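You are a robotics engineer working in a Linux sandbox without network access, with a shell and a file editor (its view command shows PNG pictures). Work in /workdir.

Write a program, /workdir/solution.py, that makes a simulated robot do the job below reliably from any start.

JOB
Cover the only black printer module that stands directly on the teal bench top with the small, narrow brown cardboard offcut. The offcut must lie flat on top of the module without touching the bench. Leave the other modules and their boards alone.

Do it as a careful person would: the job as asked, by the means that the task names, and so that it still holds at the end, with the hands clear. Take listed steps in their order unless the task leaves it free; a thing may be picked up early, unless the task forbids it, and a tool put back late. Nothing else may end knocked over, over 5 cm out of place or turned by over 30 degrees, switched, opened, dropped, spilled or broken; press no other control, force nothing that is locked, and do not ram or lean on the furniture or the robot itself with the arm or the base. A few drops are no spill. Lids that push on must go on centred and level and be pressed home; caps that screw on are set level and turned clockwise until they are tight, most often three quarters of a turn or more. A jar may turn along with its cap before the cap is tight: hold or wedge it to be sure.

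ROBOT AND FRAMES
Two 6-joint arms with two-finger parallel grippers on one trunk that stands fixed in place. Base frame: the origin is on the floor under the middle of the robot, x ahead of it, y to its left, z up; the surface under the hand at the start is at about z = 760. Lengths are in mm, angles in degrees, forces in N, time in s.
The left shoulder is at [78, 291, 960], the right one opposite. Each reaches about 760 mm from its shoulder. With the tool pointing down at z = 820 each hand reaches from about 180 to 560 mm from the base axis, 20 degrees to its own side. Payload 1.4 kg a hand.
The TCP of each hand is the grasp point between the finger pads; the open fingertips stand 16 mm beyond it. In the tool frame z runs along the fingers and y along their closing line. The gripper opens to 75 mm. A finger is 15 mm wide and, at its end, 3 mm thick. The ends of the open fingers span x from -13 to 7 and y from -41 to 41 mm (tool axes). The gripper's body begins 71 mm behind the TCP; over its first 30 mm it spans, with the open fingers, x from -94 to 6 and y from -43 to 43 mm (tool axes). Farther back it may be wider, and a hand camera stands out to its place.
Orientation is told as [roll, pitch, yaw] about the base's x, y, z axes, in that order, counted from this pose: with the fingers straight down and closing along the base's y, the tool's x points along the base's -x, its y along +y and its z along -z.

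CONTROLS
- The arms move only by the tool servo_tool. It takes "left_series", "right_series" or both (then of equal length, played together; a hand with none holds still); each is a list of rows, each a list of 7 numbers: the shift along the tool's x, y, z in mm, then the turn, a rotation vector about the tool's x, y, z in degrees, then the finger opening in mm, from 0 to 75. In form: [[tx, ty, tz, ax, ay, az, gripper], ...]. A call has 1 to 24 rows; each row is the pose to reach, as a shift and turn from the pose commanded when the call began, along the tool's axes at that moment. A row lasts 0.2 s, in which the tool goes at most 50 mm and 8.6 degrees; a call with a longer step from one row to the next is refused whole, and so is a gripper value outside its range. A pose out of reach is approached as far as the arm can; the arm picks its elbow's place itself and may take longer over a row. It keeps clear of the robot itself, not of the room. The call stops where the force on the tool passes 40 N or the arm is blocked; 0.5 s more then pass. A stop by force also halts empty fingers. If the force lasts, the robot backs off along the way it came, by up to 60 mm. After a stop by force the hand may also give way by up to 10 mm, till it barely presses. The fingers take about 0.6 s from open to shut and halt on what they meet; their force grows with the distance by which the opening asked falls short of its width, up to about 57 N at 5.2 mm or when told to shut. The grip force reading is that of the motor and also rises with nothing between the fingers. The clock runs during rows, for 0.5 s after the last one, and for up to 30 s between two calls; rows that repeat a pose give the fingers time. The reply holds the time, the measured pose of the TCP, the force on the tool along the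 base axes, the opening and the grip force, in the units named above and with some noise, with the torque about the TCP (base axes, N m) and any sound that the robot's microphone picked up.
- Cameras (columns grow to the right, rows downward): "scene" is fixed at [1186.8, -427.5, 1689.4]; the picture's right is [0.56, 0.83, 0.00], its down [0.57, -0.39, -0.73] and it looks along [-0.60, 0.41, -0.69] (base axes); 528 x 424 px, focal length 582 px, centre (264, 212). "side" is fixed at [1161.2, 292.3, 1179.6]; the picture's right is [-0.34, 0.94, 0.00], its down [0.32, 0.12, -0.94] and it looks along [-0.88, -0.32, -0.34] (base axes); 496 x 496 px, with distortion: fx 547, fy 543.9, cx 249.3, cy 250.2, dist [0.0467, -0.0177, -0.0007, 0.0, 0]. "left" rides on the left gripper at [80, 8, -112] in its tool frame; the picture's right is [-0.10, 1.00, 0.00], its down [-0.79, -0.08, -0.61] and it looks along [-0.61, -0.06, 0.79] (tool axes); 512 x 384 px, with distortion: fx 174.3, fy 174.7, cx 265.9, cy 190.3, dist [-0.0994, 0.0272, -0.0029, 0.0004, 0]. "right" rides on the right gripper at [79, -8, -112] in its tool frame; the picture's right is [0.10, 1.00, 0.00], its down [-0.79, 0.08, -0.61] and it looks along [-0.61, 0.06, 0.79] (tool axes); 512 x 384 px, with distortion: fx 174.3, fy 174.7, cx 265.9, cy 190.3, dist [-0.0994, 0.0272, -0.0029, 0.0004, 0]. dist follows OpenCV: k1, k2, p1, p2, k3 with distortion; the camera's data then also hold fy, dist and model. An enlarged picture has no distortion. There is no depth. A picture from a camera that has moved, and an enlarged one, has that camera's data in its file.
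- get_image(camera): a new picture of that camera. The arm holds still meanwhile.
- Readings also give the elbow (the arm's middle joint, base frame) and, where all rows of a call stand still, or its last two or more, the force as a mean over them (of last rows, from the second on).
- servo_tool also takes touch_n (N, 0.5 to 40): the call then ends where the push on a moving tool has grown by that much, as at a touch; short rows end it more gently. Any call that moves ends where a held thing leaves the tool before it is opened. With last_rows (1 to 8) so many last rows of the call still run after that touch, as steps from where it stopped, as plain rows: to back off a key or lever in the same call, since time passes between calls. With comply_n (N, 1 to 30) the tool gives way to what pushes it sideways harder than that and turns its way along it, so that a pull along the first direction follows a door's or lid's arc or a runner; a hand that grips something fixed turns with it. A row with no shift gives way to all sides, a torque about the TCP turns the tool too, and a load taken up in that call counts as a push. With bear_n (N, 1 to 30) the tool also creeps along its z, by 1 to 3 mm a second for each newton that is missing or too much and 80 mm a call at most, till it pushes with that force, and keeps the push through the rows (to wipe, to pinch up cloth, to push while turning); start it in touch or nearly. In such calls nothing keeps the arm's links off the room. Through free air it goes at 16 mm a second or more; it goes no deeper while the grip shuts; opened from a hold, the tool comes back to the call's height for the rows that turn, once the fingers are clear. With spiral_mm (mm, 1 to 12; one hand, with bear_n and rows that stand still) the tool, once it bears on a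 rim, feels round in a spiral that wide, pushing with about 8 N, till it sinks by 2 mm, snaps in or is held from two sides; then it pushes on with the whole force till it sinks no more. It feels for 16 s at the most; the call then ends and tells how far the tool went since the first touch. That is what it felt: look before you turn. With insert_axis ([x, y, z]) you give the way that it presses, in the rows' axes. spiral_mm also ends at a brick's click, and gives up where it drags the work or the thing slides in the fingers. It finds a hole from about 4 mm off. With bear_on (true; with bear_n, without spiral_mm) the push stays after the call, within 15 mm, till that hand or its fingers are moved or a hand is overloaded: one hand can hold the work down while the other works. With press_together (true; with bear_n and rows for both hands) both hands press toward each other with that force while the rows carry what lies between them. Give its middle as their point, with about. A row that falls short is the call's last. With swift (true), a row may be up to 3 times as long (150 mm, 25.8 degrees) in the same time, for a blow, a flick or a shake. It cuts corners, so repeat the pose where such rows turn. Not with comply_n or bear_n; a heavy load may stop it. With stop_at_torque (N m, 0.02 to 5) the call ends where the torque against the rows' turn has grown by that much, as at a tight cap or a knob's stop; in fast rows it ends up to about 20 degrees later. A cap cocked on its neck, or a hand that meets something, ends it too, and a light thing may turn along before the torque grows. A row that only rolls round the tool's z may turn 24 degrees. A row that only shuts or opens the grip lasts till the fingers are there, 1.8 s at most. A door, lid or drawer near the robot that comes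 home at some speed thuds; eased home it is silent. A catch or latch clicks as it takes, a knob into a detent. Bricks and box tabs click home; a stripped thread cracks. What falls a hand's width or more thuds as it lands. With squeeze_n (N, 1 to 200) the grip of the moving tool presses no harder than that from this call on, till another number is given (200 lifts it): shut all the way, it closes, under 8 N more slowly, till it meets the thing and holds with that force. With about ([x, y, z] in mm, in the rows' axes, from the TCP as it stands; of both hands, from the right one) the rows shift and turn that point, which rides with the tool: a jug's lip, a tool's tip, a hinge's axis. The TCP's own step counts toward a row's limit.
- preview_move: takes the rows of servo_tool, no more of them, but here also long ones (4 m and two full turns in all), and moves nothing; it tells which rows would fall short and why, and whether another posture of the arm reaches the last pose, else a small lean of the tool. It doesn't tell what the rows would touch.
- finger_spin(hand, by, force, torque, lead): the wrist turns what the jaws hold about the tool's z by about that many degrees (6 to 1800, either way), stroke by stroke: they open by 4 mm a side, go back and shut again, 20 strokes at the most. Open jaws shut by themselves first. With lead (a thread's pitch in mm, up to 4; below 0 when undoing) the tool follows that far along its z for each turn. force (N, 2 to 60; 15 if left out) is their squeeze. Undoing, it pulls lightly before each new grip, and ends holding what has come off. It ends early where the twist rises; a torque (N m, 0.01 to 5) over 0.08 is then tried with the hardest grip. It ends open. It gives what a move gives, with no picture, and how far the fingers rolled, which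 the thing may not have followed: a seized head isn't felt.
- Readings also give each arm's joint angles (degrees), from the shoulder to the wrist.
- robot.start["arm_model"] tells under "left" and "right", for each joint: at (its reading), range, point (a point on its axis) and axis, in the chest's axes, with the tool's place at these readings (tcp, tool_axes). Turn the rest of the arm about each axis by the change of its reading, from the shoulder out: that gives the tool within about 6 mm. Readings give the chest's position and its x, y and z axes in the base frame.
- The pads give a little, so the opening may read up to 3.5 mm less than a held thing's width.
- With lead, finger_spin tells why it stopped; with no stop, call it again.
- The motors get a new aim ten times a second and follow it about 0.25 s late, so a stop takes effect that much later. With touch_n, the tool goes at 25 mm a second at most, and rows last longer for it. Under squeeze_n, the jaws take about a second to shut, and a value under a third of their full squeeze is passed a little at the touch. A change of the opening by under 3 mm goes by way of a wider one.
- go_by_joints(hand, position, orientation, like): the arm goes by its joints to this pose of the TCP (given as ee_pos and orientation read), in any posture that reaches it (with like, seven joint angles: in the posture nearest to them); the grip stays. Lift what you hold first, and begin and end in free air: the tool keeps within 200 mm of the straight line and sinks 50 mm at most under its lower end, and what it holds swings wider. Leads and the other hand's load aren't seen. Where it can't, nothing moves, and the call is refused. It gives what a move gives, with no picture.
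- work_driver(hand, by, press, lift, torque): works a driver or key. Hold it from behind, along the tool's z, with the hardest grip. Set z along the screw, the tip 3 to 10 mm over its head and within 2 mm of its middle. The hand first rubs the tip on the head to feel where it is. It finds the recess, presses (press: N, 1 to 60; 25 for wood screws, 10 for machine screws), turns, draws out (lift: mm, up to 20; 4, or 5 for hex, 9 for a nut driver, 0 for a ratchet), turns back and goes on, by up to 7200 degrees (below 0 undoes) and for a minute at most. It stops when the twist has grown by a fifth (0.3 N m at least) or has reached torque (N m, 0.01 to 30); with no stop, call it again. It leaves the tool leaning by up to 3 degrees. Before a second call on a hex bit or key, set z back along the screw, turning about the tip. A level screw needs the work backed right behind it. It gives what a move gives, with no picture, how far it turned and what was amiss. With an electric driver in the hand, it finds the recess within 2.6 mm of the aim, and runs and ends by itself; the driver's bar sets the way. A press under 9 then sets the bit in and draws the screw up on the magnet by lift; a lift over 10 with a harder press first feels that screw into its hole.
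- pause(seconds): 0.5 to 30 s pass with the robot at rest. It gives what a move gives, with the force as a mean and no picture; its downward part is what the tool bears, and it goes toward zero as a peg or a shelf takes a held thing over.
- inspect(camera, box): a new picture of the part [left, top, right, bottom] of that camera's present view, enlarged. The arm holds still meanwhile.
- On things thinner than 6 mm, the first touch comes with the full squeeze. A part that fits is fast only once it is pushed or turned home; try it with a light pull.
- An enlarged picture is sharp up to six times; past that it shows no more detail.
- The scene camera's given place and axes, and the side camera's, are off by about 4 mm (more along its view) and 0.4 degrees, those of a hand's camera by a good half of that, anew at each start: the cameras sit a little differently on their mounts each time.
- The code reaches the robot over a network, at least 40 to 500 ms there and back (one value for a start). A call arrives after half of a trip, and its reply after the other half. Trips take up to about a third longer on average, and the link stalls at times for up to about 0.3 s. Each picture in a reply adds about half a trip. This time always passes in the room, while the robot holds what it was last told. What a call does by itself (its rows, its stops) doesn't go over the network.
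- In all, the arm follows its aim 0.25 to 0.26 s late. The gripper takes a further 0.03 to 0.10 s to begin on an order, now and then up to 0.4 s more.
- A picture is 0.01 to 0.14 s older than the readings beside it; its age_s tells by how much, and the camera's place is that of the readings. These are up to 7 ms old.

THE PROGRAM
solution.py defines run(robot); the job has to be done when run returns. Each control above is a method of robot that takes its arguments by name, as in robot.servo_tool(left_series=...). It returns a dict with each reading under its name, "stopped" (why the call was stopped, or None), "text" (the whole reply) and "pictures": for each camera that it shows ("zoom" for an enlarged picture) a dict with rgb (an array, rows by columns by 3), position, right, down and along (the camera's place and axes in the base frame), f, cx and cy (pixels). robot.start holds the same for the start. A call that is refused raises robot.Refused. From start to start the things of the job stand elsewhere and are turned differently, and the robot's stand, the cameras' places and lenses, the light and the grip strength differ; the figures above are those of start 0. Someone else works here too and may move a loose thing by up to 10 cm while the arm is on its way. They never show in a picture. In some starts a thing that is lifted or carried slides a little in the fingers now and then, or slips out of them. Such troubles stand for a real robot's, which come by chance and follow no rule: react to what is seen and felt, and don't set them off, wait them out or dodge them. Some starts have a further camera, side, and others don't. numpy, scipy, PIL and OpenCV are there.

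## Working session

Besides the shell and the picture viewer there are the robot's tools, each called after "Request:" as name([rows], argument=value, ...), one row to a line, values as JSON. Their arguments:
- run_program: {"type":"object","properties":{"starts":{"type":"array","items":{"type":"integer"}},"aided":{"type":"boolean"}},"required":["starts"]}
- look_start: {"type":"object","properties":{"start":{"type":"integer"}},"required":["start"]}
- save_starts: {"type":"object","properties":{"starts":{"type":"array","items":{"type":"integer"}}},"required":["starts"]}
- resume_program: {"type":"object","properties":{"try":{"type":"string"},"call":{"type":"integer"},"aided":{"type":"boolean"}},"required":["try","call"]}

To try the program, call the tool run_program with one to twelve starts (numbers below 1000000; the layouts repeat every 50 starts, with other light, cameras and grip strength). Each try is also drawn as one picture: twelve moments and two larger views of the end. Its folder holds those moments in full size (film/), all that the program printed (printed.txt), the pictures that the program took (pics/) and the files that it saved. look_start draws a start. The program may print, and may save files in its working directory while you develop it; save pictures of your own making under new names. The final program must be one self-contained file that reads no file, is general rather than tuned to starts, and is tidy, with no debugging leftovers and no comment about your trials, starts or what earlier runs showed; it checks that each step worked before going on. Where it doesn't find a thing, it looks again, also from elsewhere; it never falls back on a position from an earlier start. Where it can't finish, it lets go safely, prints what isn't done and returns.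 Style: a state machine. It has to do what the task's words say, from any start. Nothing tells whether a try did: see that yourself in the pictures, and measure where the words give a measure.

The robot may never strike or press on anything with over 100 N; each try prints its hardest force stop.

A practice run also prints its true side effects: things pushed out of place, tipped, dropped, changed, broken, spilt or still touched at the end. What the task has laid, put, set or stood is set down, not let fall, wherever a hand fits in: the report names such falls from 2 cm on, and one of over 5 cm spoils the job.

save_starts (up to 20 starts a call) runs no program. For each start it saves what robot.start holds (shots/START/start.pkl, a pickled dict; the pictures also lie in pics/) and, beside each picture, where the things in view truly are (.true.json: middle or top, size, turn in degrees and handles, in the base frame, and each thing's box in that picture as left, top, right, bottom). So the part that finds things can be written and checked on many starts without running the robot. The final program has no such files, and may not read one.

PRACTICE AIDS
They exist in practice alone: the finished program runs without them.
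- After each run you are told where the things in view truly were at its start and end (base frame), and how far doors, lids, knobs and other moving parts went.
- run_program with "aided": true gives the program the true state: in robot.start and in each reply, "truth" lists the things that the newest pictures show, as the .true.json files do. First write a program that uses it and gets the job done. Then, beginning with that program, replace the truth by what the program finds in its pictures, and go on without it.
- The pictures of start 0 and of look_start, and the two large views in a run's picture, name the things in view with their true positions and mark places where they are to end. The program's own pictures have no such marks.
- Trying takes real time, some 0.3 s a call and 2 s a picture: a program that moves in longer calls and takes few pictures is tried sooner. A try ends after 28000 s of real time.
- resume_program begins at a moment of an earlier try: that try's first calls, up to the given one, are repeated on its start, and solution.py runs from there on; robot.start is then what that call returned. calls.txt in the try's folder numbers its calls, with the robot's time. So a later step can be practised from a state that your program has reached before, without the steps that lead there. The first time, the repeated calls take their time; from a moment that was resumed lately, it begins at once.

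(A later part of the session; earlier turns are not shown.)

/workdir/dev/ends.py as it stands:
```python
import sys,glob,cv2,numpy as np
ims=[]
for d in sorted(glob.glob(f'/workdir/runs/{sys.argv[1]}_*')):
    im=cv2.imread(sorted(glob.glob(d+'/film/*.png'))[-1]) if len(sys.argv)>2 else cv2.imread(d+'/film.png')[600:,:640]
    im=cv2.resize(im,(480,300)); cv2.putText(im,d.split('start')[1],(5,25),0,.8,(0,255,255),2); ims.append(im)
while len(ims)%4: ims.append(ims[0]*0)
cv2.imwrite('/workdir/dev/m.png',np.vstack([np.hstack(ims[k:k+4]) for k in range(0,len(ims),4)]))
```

Request:
run_program(starts=[446,406,408,429,439,402,424,412,430,420,451,497], aided=true)

```text
start 446: the program ran to its end; ended at 235 s after 158 calls; force stops 0; side effects: none; picture: runs/035_start446/film.png
truly, at the start (base frame, mm): cardboard offcut middle [367.0, -9.0, 761.0], turned -9.0 degrees; printer module middle [526.0, -252.0, 776.0], turned 42.0 degrees; screwdriver cord middle [332.0, -527.0, 766.0]; small module board middle [519.0, -244.0, 761.0], turned 42.0 degrees; electric screwdriver middle [599.0, -598.0, 779.0], turned -39.0 degrees; supply switch middle [148.0, -654.0, 819.0], turned to 11.0 degrees (shut -11.0, open 11.0); start lever middle [638.0, -589.0, 777.0], turned to -0.0 degrees (shut 0.0, open 5.0); screwdriver speed dial middle [171.0, -694.0, 824.0], turned to 50.0 degrees (shut -50.0, open 50.0); screwdriver power supply middle [163.0, -686.0, 787.0], turned -135.0 degrees; screw tray middle [737.0, -406.0, 767.0], turned -135.0 degrees
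truly, at the end (base frame, mm): cardboard offcut middle [533.0, -260.0, 793.0], turned -68.0 degrees; printer module middle [526.0, -252.0, 776.0], turned 42.0 degrees; screwdriver cord middle [332.0, -527.0, 766.0]
truly, parts that move: supply switch turns from -11 (shut) to 11 (open) degrees: 11 at the start, 11 to 11 on the way, 11 at the end; start lever turns from 0 (shut) to 5 (open) degrees: -0 at the start, -0 to -0 on the way, -0 at the end; screwdriver speed dial turns from -50 (shut) to 50 (open) degrees: 50 at the start, 50 to 50 on the way, 50 at the end; screwdriver bit turns from 0 (shut) to 360 (open) degrees: 0 at the start, 0 to 0 on the way, 0 at the end
side: True hidden: 0
The offcut lies flat on the module.
ST.......T....PCLV

start 406: the program ran to its end; ended at 182 s after 149 calls; force stops 0; side effects: none; picture: runs/035_start406/film.png
truly, at the start (base frame, mm): cardboard offcut middle [416.0, 40.0, 761.0], turned 11.0 degrees; printer module middle [480.0, -162.0, 776.0], turned 156.0 degrees; screwdriver cord middle [367.0, -491.0, 766.0]
truly, at the end (base frame, mm): cardboard offcut middle [487.0, -150.0, 793.0], turned -61.0 degrees; printer module middle [480.0, -162.0, 776.0], turned 156.0 degrees; screwdriver cord middle [367.0, -491.0, 766.0]; small module board middle [476.0, -172.0, 761.0], turned 156.0 degrees
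side: True hidden: 0
The offcut lies flat on the module.
ST.....T....PCLV

start 408: the program ran to its end; ended at 158 s after 132 calls; force stops 0; side effects: none; picture: runs/035_start408/film.png
truly, at the start (base frame, mm): cardboard offcut middle [405.0, 82.0, 761.0], turned -132.0 degrees; printer module middle [450.0, -179.0, 776.0], turned 45.0 degrees; small module board middle [442.0, -172.0, 761.0], turned 45.0 degrees; screwdriver cord middle [367.0, -491.0, 766.0]
truly, at the end (base frame, mm): cardboard offcut middle [457.0, -188.0, 793.0], turned 129.0 degrees; printer module middle [450.0, -179.0, 776.0], turned 45.0 degrees; screwdriver cord middle [367.0, -491.0, 766.0]
side: True hidden: 1
The offcut lies flat on the module.
ST.......T...PCLV

start 429: the program ran to its end; ended at 160 s after 113 calls; force stops 0; side effects: none; picture: runs/035_start429/film.png
truly, at the start (base frame, mm): cardboard offcut middle [424.0, 135.0, 761.0], turned 68.0 degrees; printer module middle [623.0, 32.0, 776.0], turned -52.0 degrees; screwdriver cord middle [367.0, -420.0, 766.0]; small module board middle [631.0, 39.0, 761.0], turned -52.0 degrees
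truly, at the end (base frame, mm): cardboard offcut middle [611.0, 24.0, 793.0], turned 75.0 degrees; printer module middle [623.0, 32.0, 776.0], turned -52.0 degrees; screwdriver cord middle [367.0, -420.0, 766.0]; supply switch middle [184.0, -548.0, 819.0], turned to 11.0 degrees (shut -11.0, open 11.0); screwdriver speed dial middle [207.0, -588.0, 824.0], turned to 50.0 degrees (shut -50.0, open 50.0)
truly, parts that move: supply switch turns from -11 (shut) to 11 (open) degrees: 11 at the start, 11 to 11 on the way, 11 at the end; screwdriver speed dial turns from -50 (shut) to 50 (open) degrees: 50 at the start, 50 to 50 on the way, 50 at the end
side: True hidden: 1
The offcut lies flat on the module.
ST...T...PCLV

start 439: the program ran to its end; ended at 144 s after 137 calls; force stops 0; side effects: none; picture: runs/035_start439/film.png
truly, at the start (base frame, mm): cardboard offcut middle [518.0, 136.0, 761.0], turned -64.0 degrees; printer module middle [410.0, -223.0, 776.0], turned 66.0 degrees; small module board middle [401.0, -219.0, 761.0], turned 66.0 degrees; screwdriver cord middle [332.0, -527.0, 766.0]
truly, at the end (base frame, mm): cardboard offcut middle [423.0, -229.0, 793.0], turned -78.0 degrees; printer module middle [410.0, -223.0, 776.0], turned 66.0 degrees; screwdriver cord middle [332.0, -527.0, 766.0]
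side: True hidden: 0
The offcut lies flat on the module.
ST.....T.PCLV

start 402: the program ran to its end; ended at 150 s after 105 calls; force stops 0; side effects: none; picture: runs/035_start402/film.png
truly, at the start (base frame, mm): cardboard offcut middle [409.0, 1.0, 761.0], turned 110.0 degrees; printer module middle [472.0, -221.0, 776.0], turned -89.0 degrees; small module board middle [483.0, -221.0, 761.0], turned -89.0 degrees; screwdriver cord middle [332.0, -527.0, 766.0]
truly, at the end (base frame, mm): cardboard offcut middle [459.0, -221.0, 793.0], turned 107.0 degrees; printer module middle [472.0, -221.0, 776.0], turned -89.0 degrees; small module board middle [483.0, -221.0, 761.0], turned -89.0 degrees; screwdriver cord middle [332.0, -527.0, 766.0]
side: True hidden: 1
The offcut lies flat on the module.
ST........PCLV

start 424: the program ran to its end; ended at 150 s after 151 calls; force stops 0; side effects: none; picture: runs/035_start424/film.png
truly, at the start (base frame, mm): cardboard offcut middle [524.0, 224.0, 761.0], turned -124.0 degrees; printer module middle [464.0, -225.0, 776.0], turned -46.0 degrees; small module board middle [472.0, -218.0, 761.0], turned -46.0 degrees; screwdriver cord middle [332.0, -456.0, 766.0]
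truly, at the end (base frame, mm): cardboard offcut middle [457.0, -231.0, 793.0], turned 116.0 degrees; printer module middle [464.0, -225.0, 776.0], turned -46.0 degrees; screwdriver cord middle [332.0, -456.0, 766.0]; small module board middle [472.0, -218.0, 761.0], turned -46.0 degrees
truly, parts that move: supply switch turns from -11 (shut) to 11 (open) degrees: 11 at the start, 11 to 11 on the way, 11 at the end
side: True hidden: 0
The offcut lies flat on the module.
ST......T...PCLV

start 412: the program ran to its end; ended at 146 s after 128 calls; force stops 0; side effects: none; picture: runs/035_start412/film.png
truly, at the start (base frame, mm): cardboard offcut middle [692.0, 214.0, 761.0], turned 35.0 degrees; printer module middle [725.0, -255.0, 776.0], turned -146.0 degrees; screwdriver cord middle [438.0, -491.0, 766.0]
truly, at the end (base frame, mm): cardboard offcut middle [717.0, -245.0, 793.0], turned -5.0 degrees; printer module middle [725.0, -255.0, 776.0], turned -146.0 degrees; screwdriver cord middle [438.0, -491.0, 766.0]; supply switch middle [254.0, -619.0, 819.0], turned to 11.0 degrees (shut -11.0, open 11.0)
truly, parts that move: supply switch turns from -11 (shut) to 11 (open) degrees: 11 at the start, 11 to 11 on the way, 11 at the end; screwdriver bit turns from 0 (shut) to 360 (open) degrees: 0 at the start, 0 to 0 on the way, 0 at the end; start lever turns from 0 (shut) to 5 (open) degrees: -0 at the start, -0 to -0 on the way, -0 at the end
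side: True hidden: 1
The offcut lies flat on the module.
ST..T..T..PCLV

start 430: the program ran to its end; ended at 150 s after 95 calls; force stops 0; side effects: none; picture: runs/035_start430/film.png
truly, at the start (base frame, mm): cardboard offcut middle [503.0, 47.0, 761.0], turned -9.0 degrees; printer module middle [669.0, -276.0, 776.0], turned 74.0 degrees; small module board middle [659.0, -273.0, 761.0], turned 74.0 degrees; screwdriver cord middle [402.0, -527.0, 766.0]
truly, at the end (base frame, mm): cardboard offcut middle [679.0, -279.0, 793.0], turned -23.0 degrees; printer module middle [669.0, -276.0, 776.0], turned 74.0 degrees; screwdriver cord middle [402.0, -527.0, 766.0]
truly, parts that move: screwdriver bit turns from 0 (shut) to 360 (open) degrees: 0 at the start, 0 to 0 on the way, 0 at the end; start lever turns from 0 (shut) to 5 (open) degrees: -0 at the start, -0 to -0 on the way, -0 at the end; direction switch slides from 0 (shut) to 8 (open) mm: -0 at the start, -0 to -0 on the way, -0 at the end
side: True hidden: 1
The offcut lies flat on the module.
ST...PCLV

start 420: the program ran to its end; ended at 145 s after 131 calls; force stops 0; side effects: none; picture: runs/035_start420/film.png
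truly, at the start (base frame, mm): cardboard offcut middle [527.0, 181.0, 761.0], turned -117.0 degrees; printer module middle [534.0, -187.0, 776.0], turned -94.0 degrees; small module board middle [544.0, -188.0, 761.0], turned -94.0 degrees; screwdriver cord middle [367.0, -491.0, 766.0]
truly, at the end (base frame, mm): cardboard offcut middle [520.0, -185.0, 793.0], turned -123.0 degrees; printer module middle [534.0, -187.0, 776.0], turned -94.0 degrees; screwdriver cord middle [367.0, -491.0, 766.0]
side: True hidden: 1
The offcut lies flat on the module.
ST..T...T..PCLV

start 451: the program ran to its end; ended at 112 s after 86 calls; force stops 0; side effects: none; picture: runs/035_start451/film.png
truly, at the start (base frame, mm): cardboard offcut middle [620.0, 172.0, 761.0], turned 110.0 degrees; printer module middle [581.0, -198.0, 776.0], turned -82.0 degrees; small module board middle [592.0, -197.0, 761.0], turned -82.0 degrees; screwdriver cord middle [402.0, -456.0, 766.0]
truly, at the end (base frame, mm): cardboard offcut middle [571.0, -200.0, 793.0], turned 83.0 degrees; printer module middle [581.0, -198.0, 776.0], turned -82.0 degrees; screwdriver cord middle [402.0, -456.0, 766.0]; supply switch middle [219.0, -584.0, 819.0], turned to 11.0 degrees (shut -11.0, open 11.0); screwdriver speed dial middle [242.0, -624.0, 824.0], turned to 50.0 degrees (shut -50.0, open 50.0)
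truly, parts that move: supply switch turns from -11 (shut) to 11 (open) degrees: 11 at the start, 11 to 11 on the way, 11 at the end; screwdriver speed dial turns from -50 (shut) to 50 (open) degrees: 50 at the start, 50 to 50 on the way, 50 at the end; screwdriver bit turns from 0 (shut) to 360 (open) degrees: 0 at the start, 0 to 0 on the way, 0 at the end
side: True hidden: 1
The offcut lies flat on the module.
ST..PCLV

start 497: the program ran to its end; ended at 83 s after 66 calls; force stops 0; side effects: none; picture: runs/035_start497/film.png
truly, at the start (base frame, mm): cardboard offcut middle [554.0, 105.0, 761.0], turned -55.0 degrees; printer module middle [554.0, -193.0, 776.0], turned -56.0 degrees; small module board middle [563.0, -188.0, 761.0], turned -56.0 degrees; screwdriver cord middle [438.0, -491.0, 766.0]; supply switch middle [254.0, -619.0, 819.0], turned to 11.0 degrees (shut -11.0, open 11.0)
truly, at the end (base frame, mm): cardboard offcut middle [544.0, -198.0, 793.0], turned -71.0 degrees; printer module middle [554.0, -193.0, 776.0], turned -56.0 degrees; screwdriver cord middle [438.0, -491.0, 766.0]; supply switch middle [254.0, -619.0, 819.0], turned to 11.0 degrees (shut -11.0, open 11.0)
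truly, parts that move: supply switch turns from -11 (shut) to 11 (open) degrees: 11 at the start, 11 to 11 on the way, 11 at the end
side: True hidden: 1
The offcut lies flat on the module.
SPCLV
```

```bash
cd /workdir/dev; cp sol.py bak/v035.py; python3 sm.py 035 | sed 's/lay\([0-9.-]*\) \[[^]]*\]/lay\1/g' | cut -c1-220; grep -h "bring" ../runs/035*/log.txt | awk '{print $3}' | sort -n | tr '\n' ' '; grep -H "out of reach" ../runs/035*/log.txt | sed 's/lag.*j \[/j [/' | cut -c1-250; grep -h "register" ../runs/035*/log.txt | grep -c False
```

```text
start402 {'scleri': 2, 'scri': 18} maxerr [6.2 3.4 0.7] minin 38 grip (array([109.6,  21. ,  -0.4]), array([5. , 4.6, 4.9]), 6) 
      mod[-1.5 3.4] mod[ 3.5 -1. ] lay 0.91 [ -36.   442.9 -134.5    8.1  -46.4  -82.1] lay 0.89 [ -34.8  461.7 -133.3    7.6  -52.5  -82.3] (([1.3,1.6,0.2]),(0.))
start406 {'scsileri': 2, 'scsiri': 21} maxerr [5.2 4.1 0.9] minin 77 grip (array([-112.6,   28.9,   -0.8]), array([2.2, 1.2, 1.1]), 6) 
      mod[-1.  0.9] mod[1.9 2.8] lay 0.89 [ -21.8  441.8 -132.     8.   -55.1  -79.9] lay 0.89 [ -21.6  439.9 -131.9    8.3  -55.3  -79.8] (([3.,1.1,0.3]),(0.))
start408 {'scleri': 2, 'scri': 16, 'ri': 5} maxerr [3.7 2.8 1.6] minin 47 grip (array([-114.3,   36. ,    3.8]), array([0.8, 2.4, 0.6]), 5) 
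      mod[-0.1 -2.1] lost@pinch mod[-3.8 -1.4] lay 0.90 [ -29.1  437.  -129.7   11.5  -51.4  -79.9] lay 0.90 [ -28.7  434.4 -131.8    8.7  -52.1  -83.2] (([1.7,1.1,-1.1]),(0.))
start412 {'scleri': 2, 'scri': 20} maxerr [3.2 3.7 0.8] minin 53 grip (array([-110.5,   37.7,    2.2]), array([ 4.4,  3.8, 10.1]), 6) 
      mod[-0.4 -6.2] mod[ 2.5 -4.5] lay 0.73 [ -39.3  575.8 -129.6    5.9    4.5  -87.2] lay 0.80 [ -39.6  574.4 -126.6    4.2    4.8  -89.6] (([1.4,0.,-0.]),(0.))
start420 {'scleri': 2, 'scri': 20, 'ri': 1} maxerr [3.1 4.9 0.6] minin 59 grip (array([106.4,  36.8,   4.6]), array([14.5,  0.3, 11.5]), 6) 
      mod[2.3 0.3] mod[ 2.1 -1.3] lay 0.93 [ -24.1  474.3 -129.1    5.1  -37.4  -80.5] lay 0.91 [ -24.   495.2 -126.8    2.5  -42.5  -83.6] (([1.,0.5,-0.]),(0.))
start424 {'scsileri': 2, 'scsiri': 19, 'siri': 2} maxerr [7.2 4.  1.5] minin 54 grip (array([-108.9,   41.1,    1.4]), array([2.6, 3.8, 5.5]), 6) 
      mod[-5.5 -3.7] mod[-6.2 -2.5] lay 0.91 [ -31.4  460.2 -129.3    6.3  -47.1  -85.3] lay 0.91 [ -31.8  460.5 -128.5    4.7  -46.8  -87.4] (([0.7,0.,-1.2]),(0.))
start429 {'scleri': 2, 'scri': 18} maxerr [4.3 2.4 0.5] minin 61 grip (array([106.6,  40.2,   2.6]), array([4.5, 2.7, 4.3]), 6) 
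      mod[ 0.1 -0.8] mod[ 2.7 -2.5] lay 0.91 [  -0.2  462.8 -132.6    7.4  -46.2  -83.8] lay 0.90 [   0.2  469.2 -130.9    6.6  -51.7  -84.3] (([-0.2,-0.3,-0.]),(0.))
start430 {'scleri': 2, 'scri': 14} maxerr [2.  6.2 0.5] minin 73 grip (array([113.8, -32.7,   1.8]), array([ 6.4,  4.3, 12.8]), 7) 
      mod[-4.5 -3.1] mod[-5.1 -3.3] lay 1.00 [ -39.9  562.  -130.5    5.2    1.6  -91.3] lay 1.00 [ -40.2  557.9 -127.9    3.     2.   -94.1] (([0.2,1.7,-0.2]),(0.))
start439 {'scsileri': 2, 'scsiri': 16, 'siri': 2} maxerr [4.2 3.2 0.7] minin 49 grip (array([112. , -44.1,   1.6]), array([ 8. , 10. ,  8.6]), 6) 
      mod[-0.1 -5.2] mod[-0.4 -7.4] lay 0.91 [ -31.4  462.7 -133.4    8.6  -43.7  -85.3] lay 0.92 [ -32.8  461.7 -131.5    6.2  -42.5  -87.8] (([0.9,-1.5,-0.5]),(0.))
start446 {'scsileri': 2, 'scsiri': 23} maxerr [2.3 4.5 0.8] minin 63 grip (array([109.7, -40.1,  -2.2]), array([2.1, 2.9, 7.4]), 6) 
      mod[-2.7 -2.3] mod[-3.7 -3. ] lay 0.97 [ -37.3  481.9 -133.     5.3  -12.7  -85.5] lay 0.96 [ -35.4  497.6 -131.7    4.   -19.6  -87.4] (([2.,1.4,0.3]),(0.))
start451 {'scleri': 1, 'scri': 10, 'sc': 2, 'leri': 1} maxerr [5.3 5.7 0.7] minin 68 grip (array([107.4,  41.6,   2.5]), array([0.9, 1.9, 4.5]), 6) 
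      mod[3.3 0.7] mod[5.3 4.2] lay 0.96 [ -29.6  479.  -136.     6.8  -19.7  -89.8] lay 0.96 [ -29.6  477.4 -134.7    6.   -19.7  -90.9] (([-0.5,0.1,-0.7]),(0.))
start497 {'scleri': 2, 'scri': 8} maxerr [6.2 4.5 0.7] minin 81 grip (array([108.8,  39.8,   3.3]), array([2.6, 7.7, 6.4]), 6) 
      mod[5.8 1.1] mod[5.5 1.5] lay 0.92 [ -30.8  463.8 -131.7    7.5  -39.7  -80. ] lay 0.92 [ -31.5  461.5 -130.8    5.8  -39.1  -81.8] (([-0.,1.4,-0.1]),(0.))
-24 -16 -16 -16 -16 -14 -14 -12 -12 -11 -11 -10 -9 -9 -8 -8 -8 -6 -4 -3 -3 -1 1 18 0
```

```bash
cd /workdir/dev && python3 mkfinal.py install && diff bak/final_a.py final.py; cp final.py bak/final_b.py
```

```text
unused: ['_', '__getitem__', '__init__', '__matmul__', 'carry', 'lay', 'pinch', 'plan', 'survey', 'touch_down', 'verify']
undefined: ['trouble']
suspect: [] lines 1446
233a234,238
>     def sharp(self):
>         """The mask of true edges, which the soft borders of glare are not."""
>         slopes = np.gradient(cv2.GaussianBlur(self.rgb.astype(np.float32) / 255, (0, 0), 1.5), axis=(0, 1))
>         return morph(np.sum(np.square(slopes), axis=(0, 3)) > 0.02 ** 2, cv2.MORPH_DILATE, 1)
> 
303c308
<     return view.outline(morph(mask, cv2.MORPH_DILATE, 1), hidden)
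---
>     return view.outline(morph(mask, cv2.MORPH_DILATE, 1), hidden | ~view.sharp())
307c312,313
<     """How well a picture bears out a pose of the offcut; under 1 it does not."""
---
>     """How well a picture bears out a pose of the offcut and of its camera; under 1 it does not."""
>     shift, swing = np.linalg.norm(difference(camera, view.told).reshape(2, 3), axis=1)
316c322,323
<     return min(fitting.mean() / 0.4, len(np.unique(bearings // 10)) / 10, 2 - bench / 0.06, 2 - spill / 0.25)
---
>     return min(fitting.mean() / 0.4, len(np.unique(bearings // 10)) / 10, 2 - bench / 0.06, 2 - spill / 0.25,
>                2 - shift / 40, 2 - swing / 12)
589,590c596,597
< WRIST = np.array([-44.0, 0.0, -166.3])
< HAND_CAMERA = np.array([80.0, 0.0, -112.0])
---
> WRIST, WRIST_LINK = np.array([-44.0, 0.0, -166.3]), 74.0
> HAND_CAMERA, HAND_BACK = np.array([80.0, 0.0, -112.0]), np.array([-94.0, 0.0, -85.0])
594d600
< TRUNK_FRONT = 200.0
625c631,632
<     out, rise = radius - 20 - 74 * np.cos(np.radians(pitch)), height + 74 * np.sin(np.radians(pitch))
---
>     out = radius - 20 - WRIST_LINK * np.cos(np.radians(pitch))
>     rise = height + WRIST_LINK * np.sin(np.radians(pitch))
632a640,649
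> def trunk_gap(hand, tool):
>     """How far the wrist, its motor and the hand keep before the trunk, or above its shoulder beam."""
>     swing, _, _, pitch, _, _ = np.moveaxis(posture_of(hand, tool), -1, 0)
>     wrist = tool.to_base(WRIST)
>     motor = wrist - WRIST_LINK * rotate(turn("z", swing), turn("y", pitch)[..., 0])
>     limits = ((wrist, 200, np.inf), (motor, 212, 925), (tool.to_base(HAND_CAMERA), 190, 888),
>               (tool.to_base(HAND_BACK), 182, 925))
>     return np.min([np.maximum(point[..., 0] - front, point[..., 2] - top) for point, front, top in limits], axis=0)
> 
> 
637c654
<     return np.minimum(slack.min(axis=-1), (tool.to_base(WRIST)[..., 0] - TRUNK_FRONT) / 25)
---
>     return np.minimum(slack.min(axis=-1), trunk_gap(hand, tool) / 25)
1015,1016c1032,1033
<     def move(self, target, opening=None, step=20.0, rest=0):
<         """Servo to a pose along an even change of posture; False if the arm was stopped."""
---
>     def path_to(self, target, shares=np.linspace(0, 1, 21)):
>         """The poses at these shares of an even change of posture."""
1018c1035,1039
<         path = tool_in(self.hand, np.linspace(first, last, 21))
---
>         return tool_in(self.hand, first + shares[:, None] * (last - first))
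> 
>     def move(self, target, opening=None, step=20.0, rest=0):
>         """Servo to a pose; False if the arm was stopped or fell well short."""
>         path = self.path_to(target)
1024c1045
<         openings = self.opening + shares * (opening - self.opening)
---
>         path, openings = self.path_to(target, shares), self.opening + shares * (opening - self.opening)
1026,1027c1047
<             path = tool_in(self.hand, first + shares[part, None] * (last - first))
<             steps = self.command.inverse() @ path
---
>             steps = self.command.inverse() @ path[part]
1032,1034c1052,1055
<             self.command = self.reading if reply["stopped"] else path[-1]
<             if reply["stopped"]:
<                 return False
---
>             self.command = path[part[-1]]
>             if reply["stopped"] or "out of reach" in reply["text"]:
>                 self.command = self.reading
>                 return not reply["stopped"] and np.linalg.norm(target.point - self.reading.point) < 15
1079c1100
< TRAVEL_Z, CARRY_HOVER, PRESS_LAG = BENCH_Z + 150, 65.0, 14.0
---
> TRAVEL_Z, CARRY_Z, CARRY_HOVER, PRESS_LAG = BENCH_Z + 150, MODULE_TOP + 30, 65.0, 14.0
1264a1286,1293
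>     def bring(self, target):
>         """Move the hand that holds the offcut, raised so that the offcut passes above all things."""
>         arm = self.arms["left"]
>         corners = placed(arm.path_to(target) @ arm.error @ self.hold, box_corners(CARD_HALF))
>         lift = CARRY_Z - corners[..., 2].min()
>         detour = [pose.shifted(lift * UP) for pose in (arm.command, target) if lift > 0]
>         return all(arm.move(pose, step=14) for pose in (*detour, target))
> 
1359,1360c1388
<         """Take the offcut to a hover over the module."""
<         arm = self.arms["left"]
---
>         """Take the offcut to a hover over the module; the hand sags anew there, so aim twice."""
1364,1367c1392,1397
<         self.goal = lay_options("left", squared(self.hold.inverse())[None], self.site)[0][0]
<         arrived = arm.move(self.goal.shifted(CARRY_HOVER * UP) @ self.hold.inverse(), step=14)
<         if not self.card_held():
<             return "put_back"
---
>         for _ in range(2):
>             grip = (self.arms["left"].error @ self.hold).inverse()
>             self.goal = lay_options("left", grip[None], self.site)[0][0]
>             arrived = self.bring(self.goal.shifted(CARRY_HOVER * UP) @ grip)
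>             if not self.card_held():
>                 return "put_back"
1370c1400
<         arm.move(self.lifted, step=14)
---
>         self.bring(self.lifted)
1395,1396c1425
<             arm.rise(MODULE_TOP + CARRY_HOVER)
<             arm.move(self.lifted, step=14)
---
>             self.bring(self.lifted)
```

Request:
run_program(starts=[546,547,500,501,502,503,504,505,506,507,508,509])

```text
start 546: the program ran to its end; ended at 113 s after 129 calls; force stops 0; side effects: none; picture: runs/036_start546/film.png
truly, at the start (base frame, mm): cardboard offcut middle [367.0, -9.0, 761.0], turned -9.0 degrees; printer module middle [526.0, -252.0, 776.0], turned 42.0 degrees; small module board middle [519.0, -244.0, 761.0], turned 42.0 degrees; screwdriver cord middle [332.0, -527.0, 766.0]; electric screwdriver middle [599.0, -598.0, 779.0], turned -39.0 degrees; supply switch middle [148.0, -654.0, 819.0], turned to 11.0 degrees (shut -11.0, open 11.0); screw tray middle [737.0, -406.0, 767.0], turned -135.0 degrees; screwdriver speed dial middle [171.0, -694.0, 824.0], turned to 50.0 degrees (shut -50.0, open 50.0)
truly, at the end (base frame, mm): cardboard offcut middle [533.0, -260.0, 793.0], turned -71.0 degrees; printer module middle [526.0, -252.0, 776.0], turned 42.0 degrees; screwdriver cord middle [332.0, -527.0, 766.0]; small module board middle [519.0, -244.0, 761.0], turned 42.0 degrees
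truly, parts that move: supply switch turns from -11 (shut) to 11 (open) degrees: 11 at the start, 11 to 11 on the way, 11 at the end; screwdriver speed dial turns from -50 (shut) to 50 (open) degrees: 50 at the start, 50 to 50 on the way, 50 at the end; screwdriver bit turns from 0 (shut) to 360 (open) degrees: 0 at the start, 0 to 0 on the way, 0 at the end
The offcut lies flat on the module.

start 547: the program ran to its end; ended at 83 s after 81 calls; force stops 0; side effects: none; picture: runs/036_start547/film.png
truly, at the start (base frame, mm): cardboard offcut middle [554.0, 105.0, 761.0], turned -55.0 degrees; printer module middle [554.0, -193.0, 776.0], turned -56.0 degrees; small module board middle [563.0, -188.0, 761.0], turned -56.0 degrees; screwdriver cord middle [438.0, -491.0, 766.0]
truly, at the end (base frame, mm): cardboard offcut middle [545.0, -199.0, 793.0], turned -71.0 degrees; printer module middle [554.0, -193.0, 776.0], turned -56.0 degrees; screwdriver cord middle [438.0, -491.0, 766.0]; supply switch middle [254.0, -619.0, 819.0], turned to 11.0 degrees (shut -11.0, open 11.0)
truly, parts that move: supply switch turns from -11 (shut) to 11 (open) degrees: 11 at the start, 11 to 11 on the way, 11 at the end
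The offcut lies flat on the module.

start 500: the program ran to its end; ended at 166 s after 158 calls; force stops 0; side effects: none; picture: runs/036_start500/film.png
truly, at the start (base frame, mm): cardboard offcut middle [470.0, 135.0, 761.0], turned -15.0 degrees; printer module middle [593.0, -142.0, 776.0], turned 162.0 degrees; small module board middle [590.0, -151.0, 761.0], turned 162.0 degrees; screwdriver cord middle [332.0, -456.0, 766.0]
truly, at the end (base frame, mm): cardboard offcut middle [596.0, -129.0, 793.0], turned -71.0 degrees; printer module middle [593.0, -142.0, 776.0], turned 162.0 degrees; screwdriver cord middle [332.0, -456.0, 766.0]; supply switch middle [148.0, -584.0, 819.0], turned to 11.0 degrees (shut -11.0, open 11.0)
truly, parts that move: supply switch turns from -11 (shut) to 11 (open) degrees: 11 at the start, 11 to 11 on the way, 11 at the end
The offcut lies flat on the module.

start 501: the program ran to its end; ended at 122 s after 106 calls; force stops 0; side effects: none; picture: runs/036_start501/film.png
truly, at the start (base frame, mm): cardboard offcut middle [620.0, 172.0, 761.0], turned 110.0 degrees; printer module middle [581.0, -198.0, 776.0], turned -82.0 degrees; small module board middle [591.0, -197.0, 761.0], turned -82.0 degrees; screwdriver cord middle [402.0, -456.0, 766.0]
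truly, at the end (base frame, mm): cardboard offcut middle [569.0, -200.0, 793.0], turned 84.0 degrees; printer module middle [581.0, -198.0, 776.0], turned -82.0 degrees; screwdriver cord middle [402.0, -456.0, 766.0]; supply switch middle [219.0, -584.0, 819.0], turned to 11.0 degrees (shut -11.0, open 11.0); screwdriver speed dial middle [242.0, -624.0, 824.0], turned to 50.0 degrees (shut -50.0, open 50.0)
truly, parts that move: supply switch turns from -11 (shut) to 11 (open) degrees: 11 at the start, 11 to 11 on the way, 11 at the end; screwdriver speed dial turns from -50 (shut) to 50 (open) degrees: 50 at the start, 50 to 50 on the way, 50 at the end; screwdriver bit turns from 0 (shut) to 360 (open) degrees: 0 at the start, 0 to 0 on the way, 0 at the end
The offcut lies flat on the module.

start 502: the program ran to its end; ended at 152 s after 168 calls; force stops 0; side effects: none; picture: runs/036_start502/film.png
truly, at the start (base frame, mm): cardboard offcut middle [409.0, 1.0, 761.0], turned 110.0 degrees; printer module middle [472.0, -221.0, 776.0], turned -89.0 degrees; small module board middle [483.0, -221.0, 761.0], turned -89.0 degrees; screwdriver cord middle [332.0, -527.0, 766.0]
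truly, at the end (base frame, mm): cardboard offcut middle [461.0, -218.0, 793.0], turned 94.0 degrees; printer module middle [472.0, -221.0, 776.0], turned -89.0 degrees; small module board middle [483.0, -221.0, 761.0], turned -89.0 degrees; screwdriver cord middle [332.0, -527.0, 766.0]
truly, parts that move: screwdriver bit turns from 0 (shut) to 360 (open) degrees: 0 at the start, 0 to 0 on the way, 0 at the end
The offcut lies flat on the module.

start 503: the program ran to its end; ended at 135 s after 121 calls; force stops 0; side effects: none; picture: runs/036_start503/film.png
truly, at the start (base frame, mm): cardboard offcut middle [520.0, 134.0, 761.0], turned 119.0 degrees; printer module middle [601.0, -75.0, 776.0], turned 42.0 degrees; small module board middle [594.0, -67.0, 761.0], turned 42.0 degrees; screwdriver cord middle [367.0, -491.0, 766.0]
truly, at the end (base frame, mm): cardboard offcut middle [604.0, -84.0, 793.0], turned -175.0 degrees; printer module middle [601.0, -75.0, 776.0], turned 42.0 degrees; screwdriver cord middle [367.0, -491.0, 766.0]
The offcut lies flat on the module.

start 504: the program ran to its end; ended at 142 s after 159 calls; force stops 0; side effects: none; picture: runs/036_start504/film.png
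truly, at the start (base frame, mm): cardboard offcut middle [387.0, 54.0, 761.0], turned 31.0 degrees; printer module middle [692.0, -133.0, 776.0], turned -98.0 degrees; screwdriver cord middle [367.0, -491.0, 766.0]; small module board middle [702.0, -134.0, 761.0], turned -98.0 degrees
truly, at the end (base frame, mm): cardboard offcut middle [676.0, -129.0, 793.0], turned -28.0 degrees; printer module middle [692.0, -133.0, 776.0], turned -98.0 degrees; screwdriver cord middle [367.0, -491.0, 766.0]
The offcut lies flat on the module.

start 505: the program ran to its end; ended at 191 s after 138 calls; force stops 0; side effects: none; picture: runs/036_start505/film.png
truly, at the start (base frame, mm): cardboard offcut middle [476.0, 105.0, 761.0], turned -177.0 degrees; printer module middle [637.0, -253.0, 776.0], turned -146.0 degrees; screwdriver cord middle [332.0, -527.0, 766.0]
truly, at the end (base frame, mm): cardboard offcut middle [627.0, -245.0, 793.0], turned 139.0 degrees; printer module middle [637.0, -253.0, 776.0], turned -146.0 degrees; screwdriver cord middle [332.0, -527.0, 766.0]
The offcut lies flat on the module.

start 506: the program ran to its end; ended at 136 s after 158 calls; force stops 0; side effects: none; picture: runs/036_start506/film.png
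truly, at the start (base frame, mm): cardboard offcut middle [416.0, 40.0, 761.0], turned 11.0 degrees; printer module middle [480.0, -162.0, 776.0], turned 156.0 degrees; small module board middle [476.0, -172.0, 761.0], turned 156.0 degrees; screwdriver cord middle [367.0, -491.0, 766.0]
truly, at the end (base frame, mm): cardboard offcut middle [486.0, -150.0, 793.0], turned -71.0 degrees; printer module middle [480.0, -162.0, 776.0], turned 156.0 degrees; screwdriver cord middle [367.0, -491.0, 766.0]; small module board middle [476.0, -172.0, 761.0], turned 156.0 degrees
The offcut lies flat on the module.

start 507: the program ran to its end; ended at 113 s after 112 calls; force stops 0; side effects: none; picture: runs/036_start507/film.png
truly, at the start (base frame, mm): cardboard offcut middle [696.0, 141.0, 761.0], turned -173.0 degrees; printer module middle [749.0, -178.0, 776.0], turned -106.0 degrees; screwdriver cord middle [438.0, -491.0, 766.0]
truly, at the end (base frame, mm): cardboard offcut middle [738.0, -174.0, 793.0], turned 163.0 degrees; printer module middle [749.0, -178.0, 776.0], turned -106.0 degrees; screwdriver cord middle [438.0, -491.0, 766.0]; supply switch middle [254.0, -619.0, 819.0], turned to 11.0 degrees (shut -11.0, open 11.0)
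truly, parts that move: supply switch turns from -11 (shut) to 11 (open) degrees: 11 at the start, 11 to 11 on the way, 11 at the end
The offcut lies flat on the module.

start 508: the program ran to its end; ended at 157 s after 154 calls; force stops 0; side effects: none; picture: runs/036_start508/film.png
truly, at the start (base frame, mm): cardboard offcut middle [405.0, 82.0, 761.0], turned -132.0 degrees; printer module middle [450.0, -179.0, 776.0], turned 45.0 degrees; small module board middle [442.0, -172.0, 761.0], turned 45.0 degrees; screwdriver cord middle [367.0, -491.0, 766.0]
truly, at the end (base frame, mm): cardboard offcut middle [453.0, -190.0, 793.0], turned 119.0 degrees; printer module middle [450.0, -179.0, 776.0], turned 45.0 degrees; screwdriver cord middle [367.0, -491.0, 766.0]
The offcut lies flat on the module.

start 509: the program ran to its end; ended at 135 s after 150 calls; force stops 0; side effects: none; picture: runs/036_start509/film.png
truly, at the start (base frame, mm): cardboard offcut middle [486.0, 62.0, 761.0], turned -128.0 degrees; printer module middle [605.0, -83.0, 776.0], turned 50.0 degrees; small module board middle [597.0, -77.0, 761.0], turned 50.0 degrees; screwdriver cord middle [367.0, -491.0, 766.0]
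truly, at the end (base frame, mm): cardboard offcut middle [614.0, -91.0, 793.0], turned -121.0 degrees; printer module middle [605.0, -83.0, 776.0], turned 50.0 degrees; screwdriver cord middle [367.0, -491.0, 766.0]
The offcut lies flat on the module.
```

```bash
cd /workdir/dev; python3 ends.py 036
```

```text
(no output)
```

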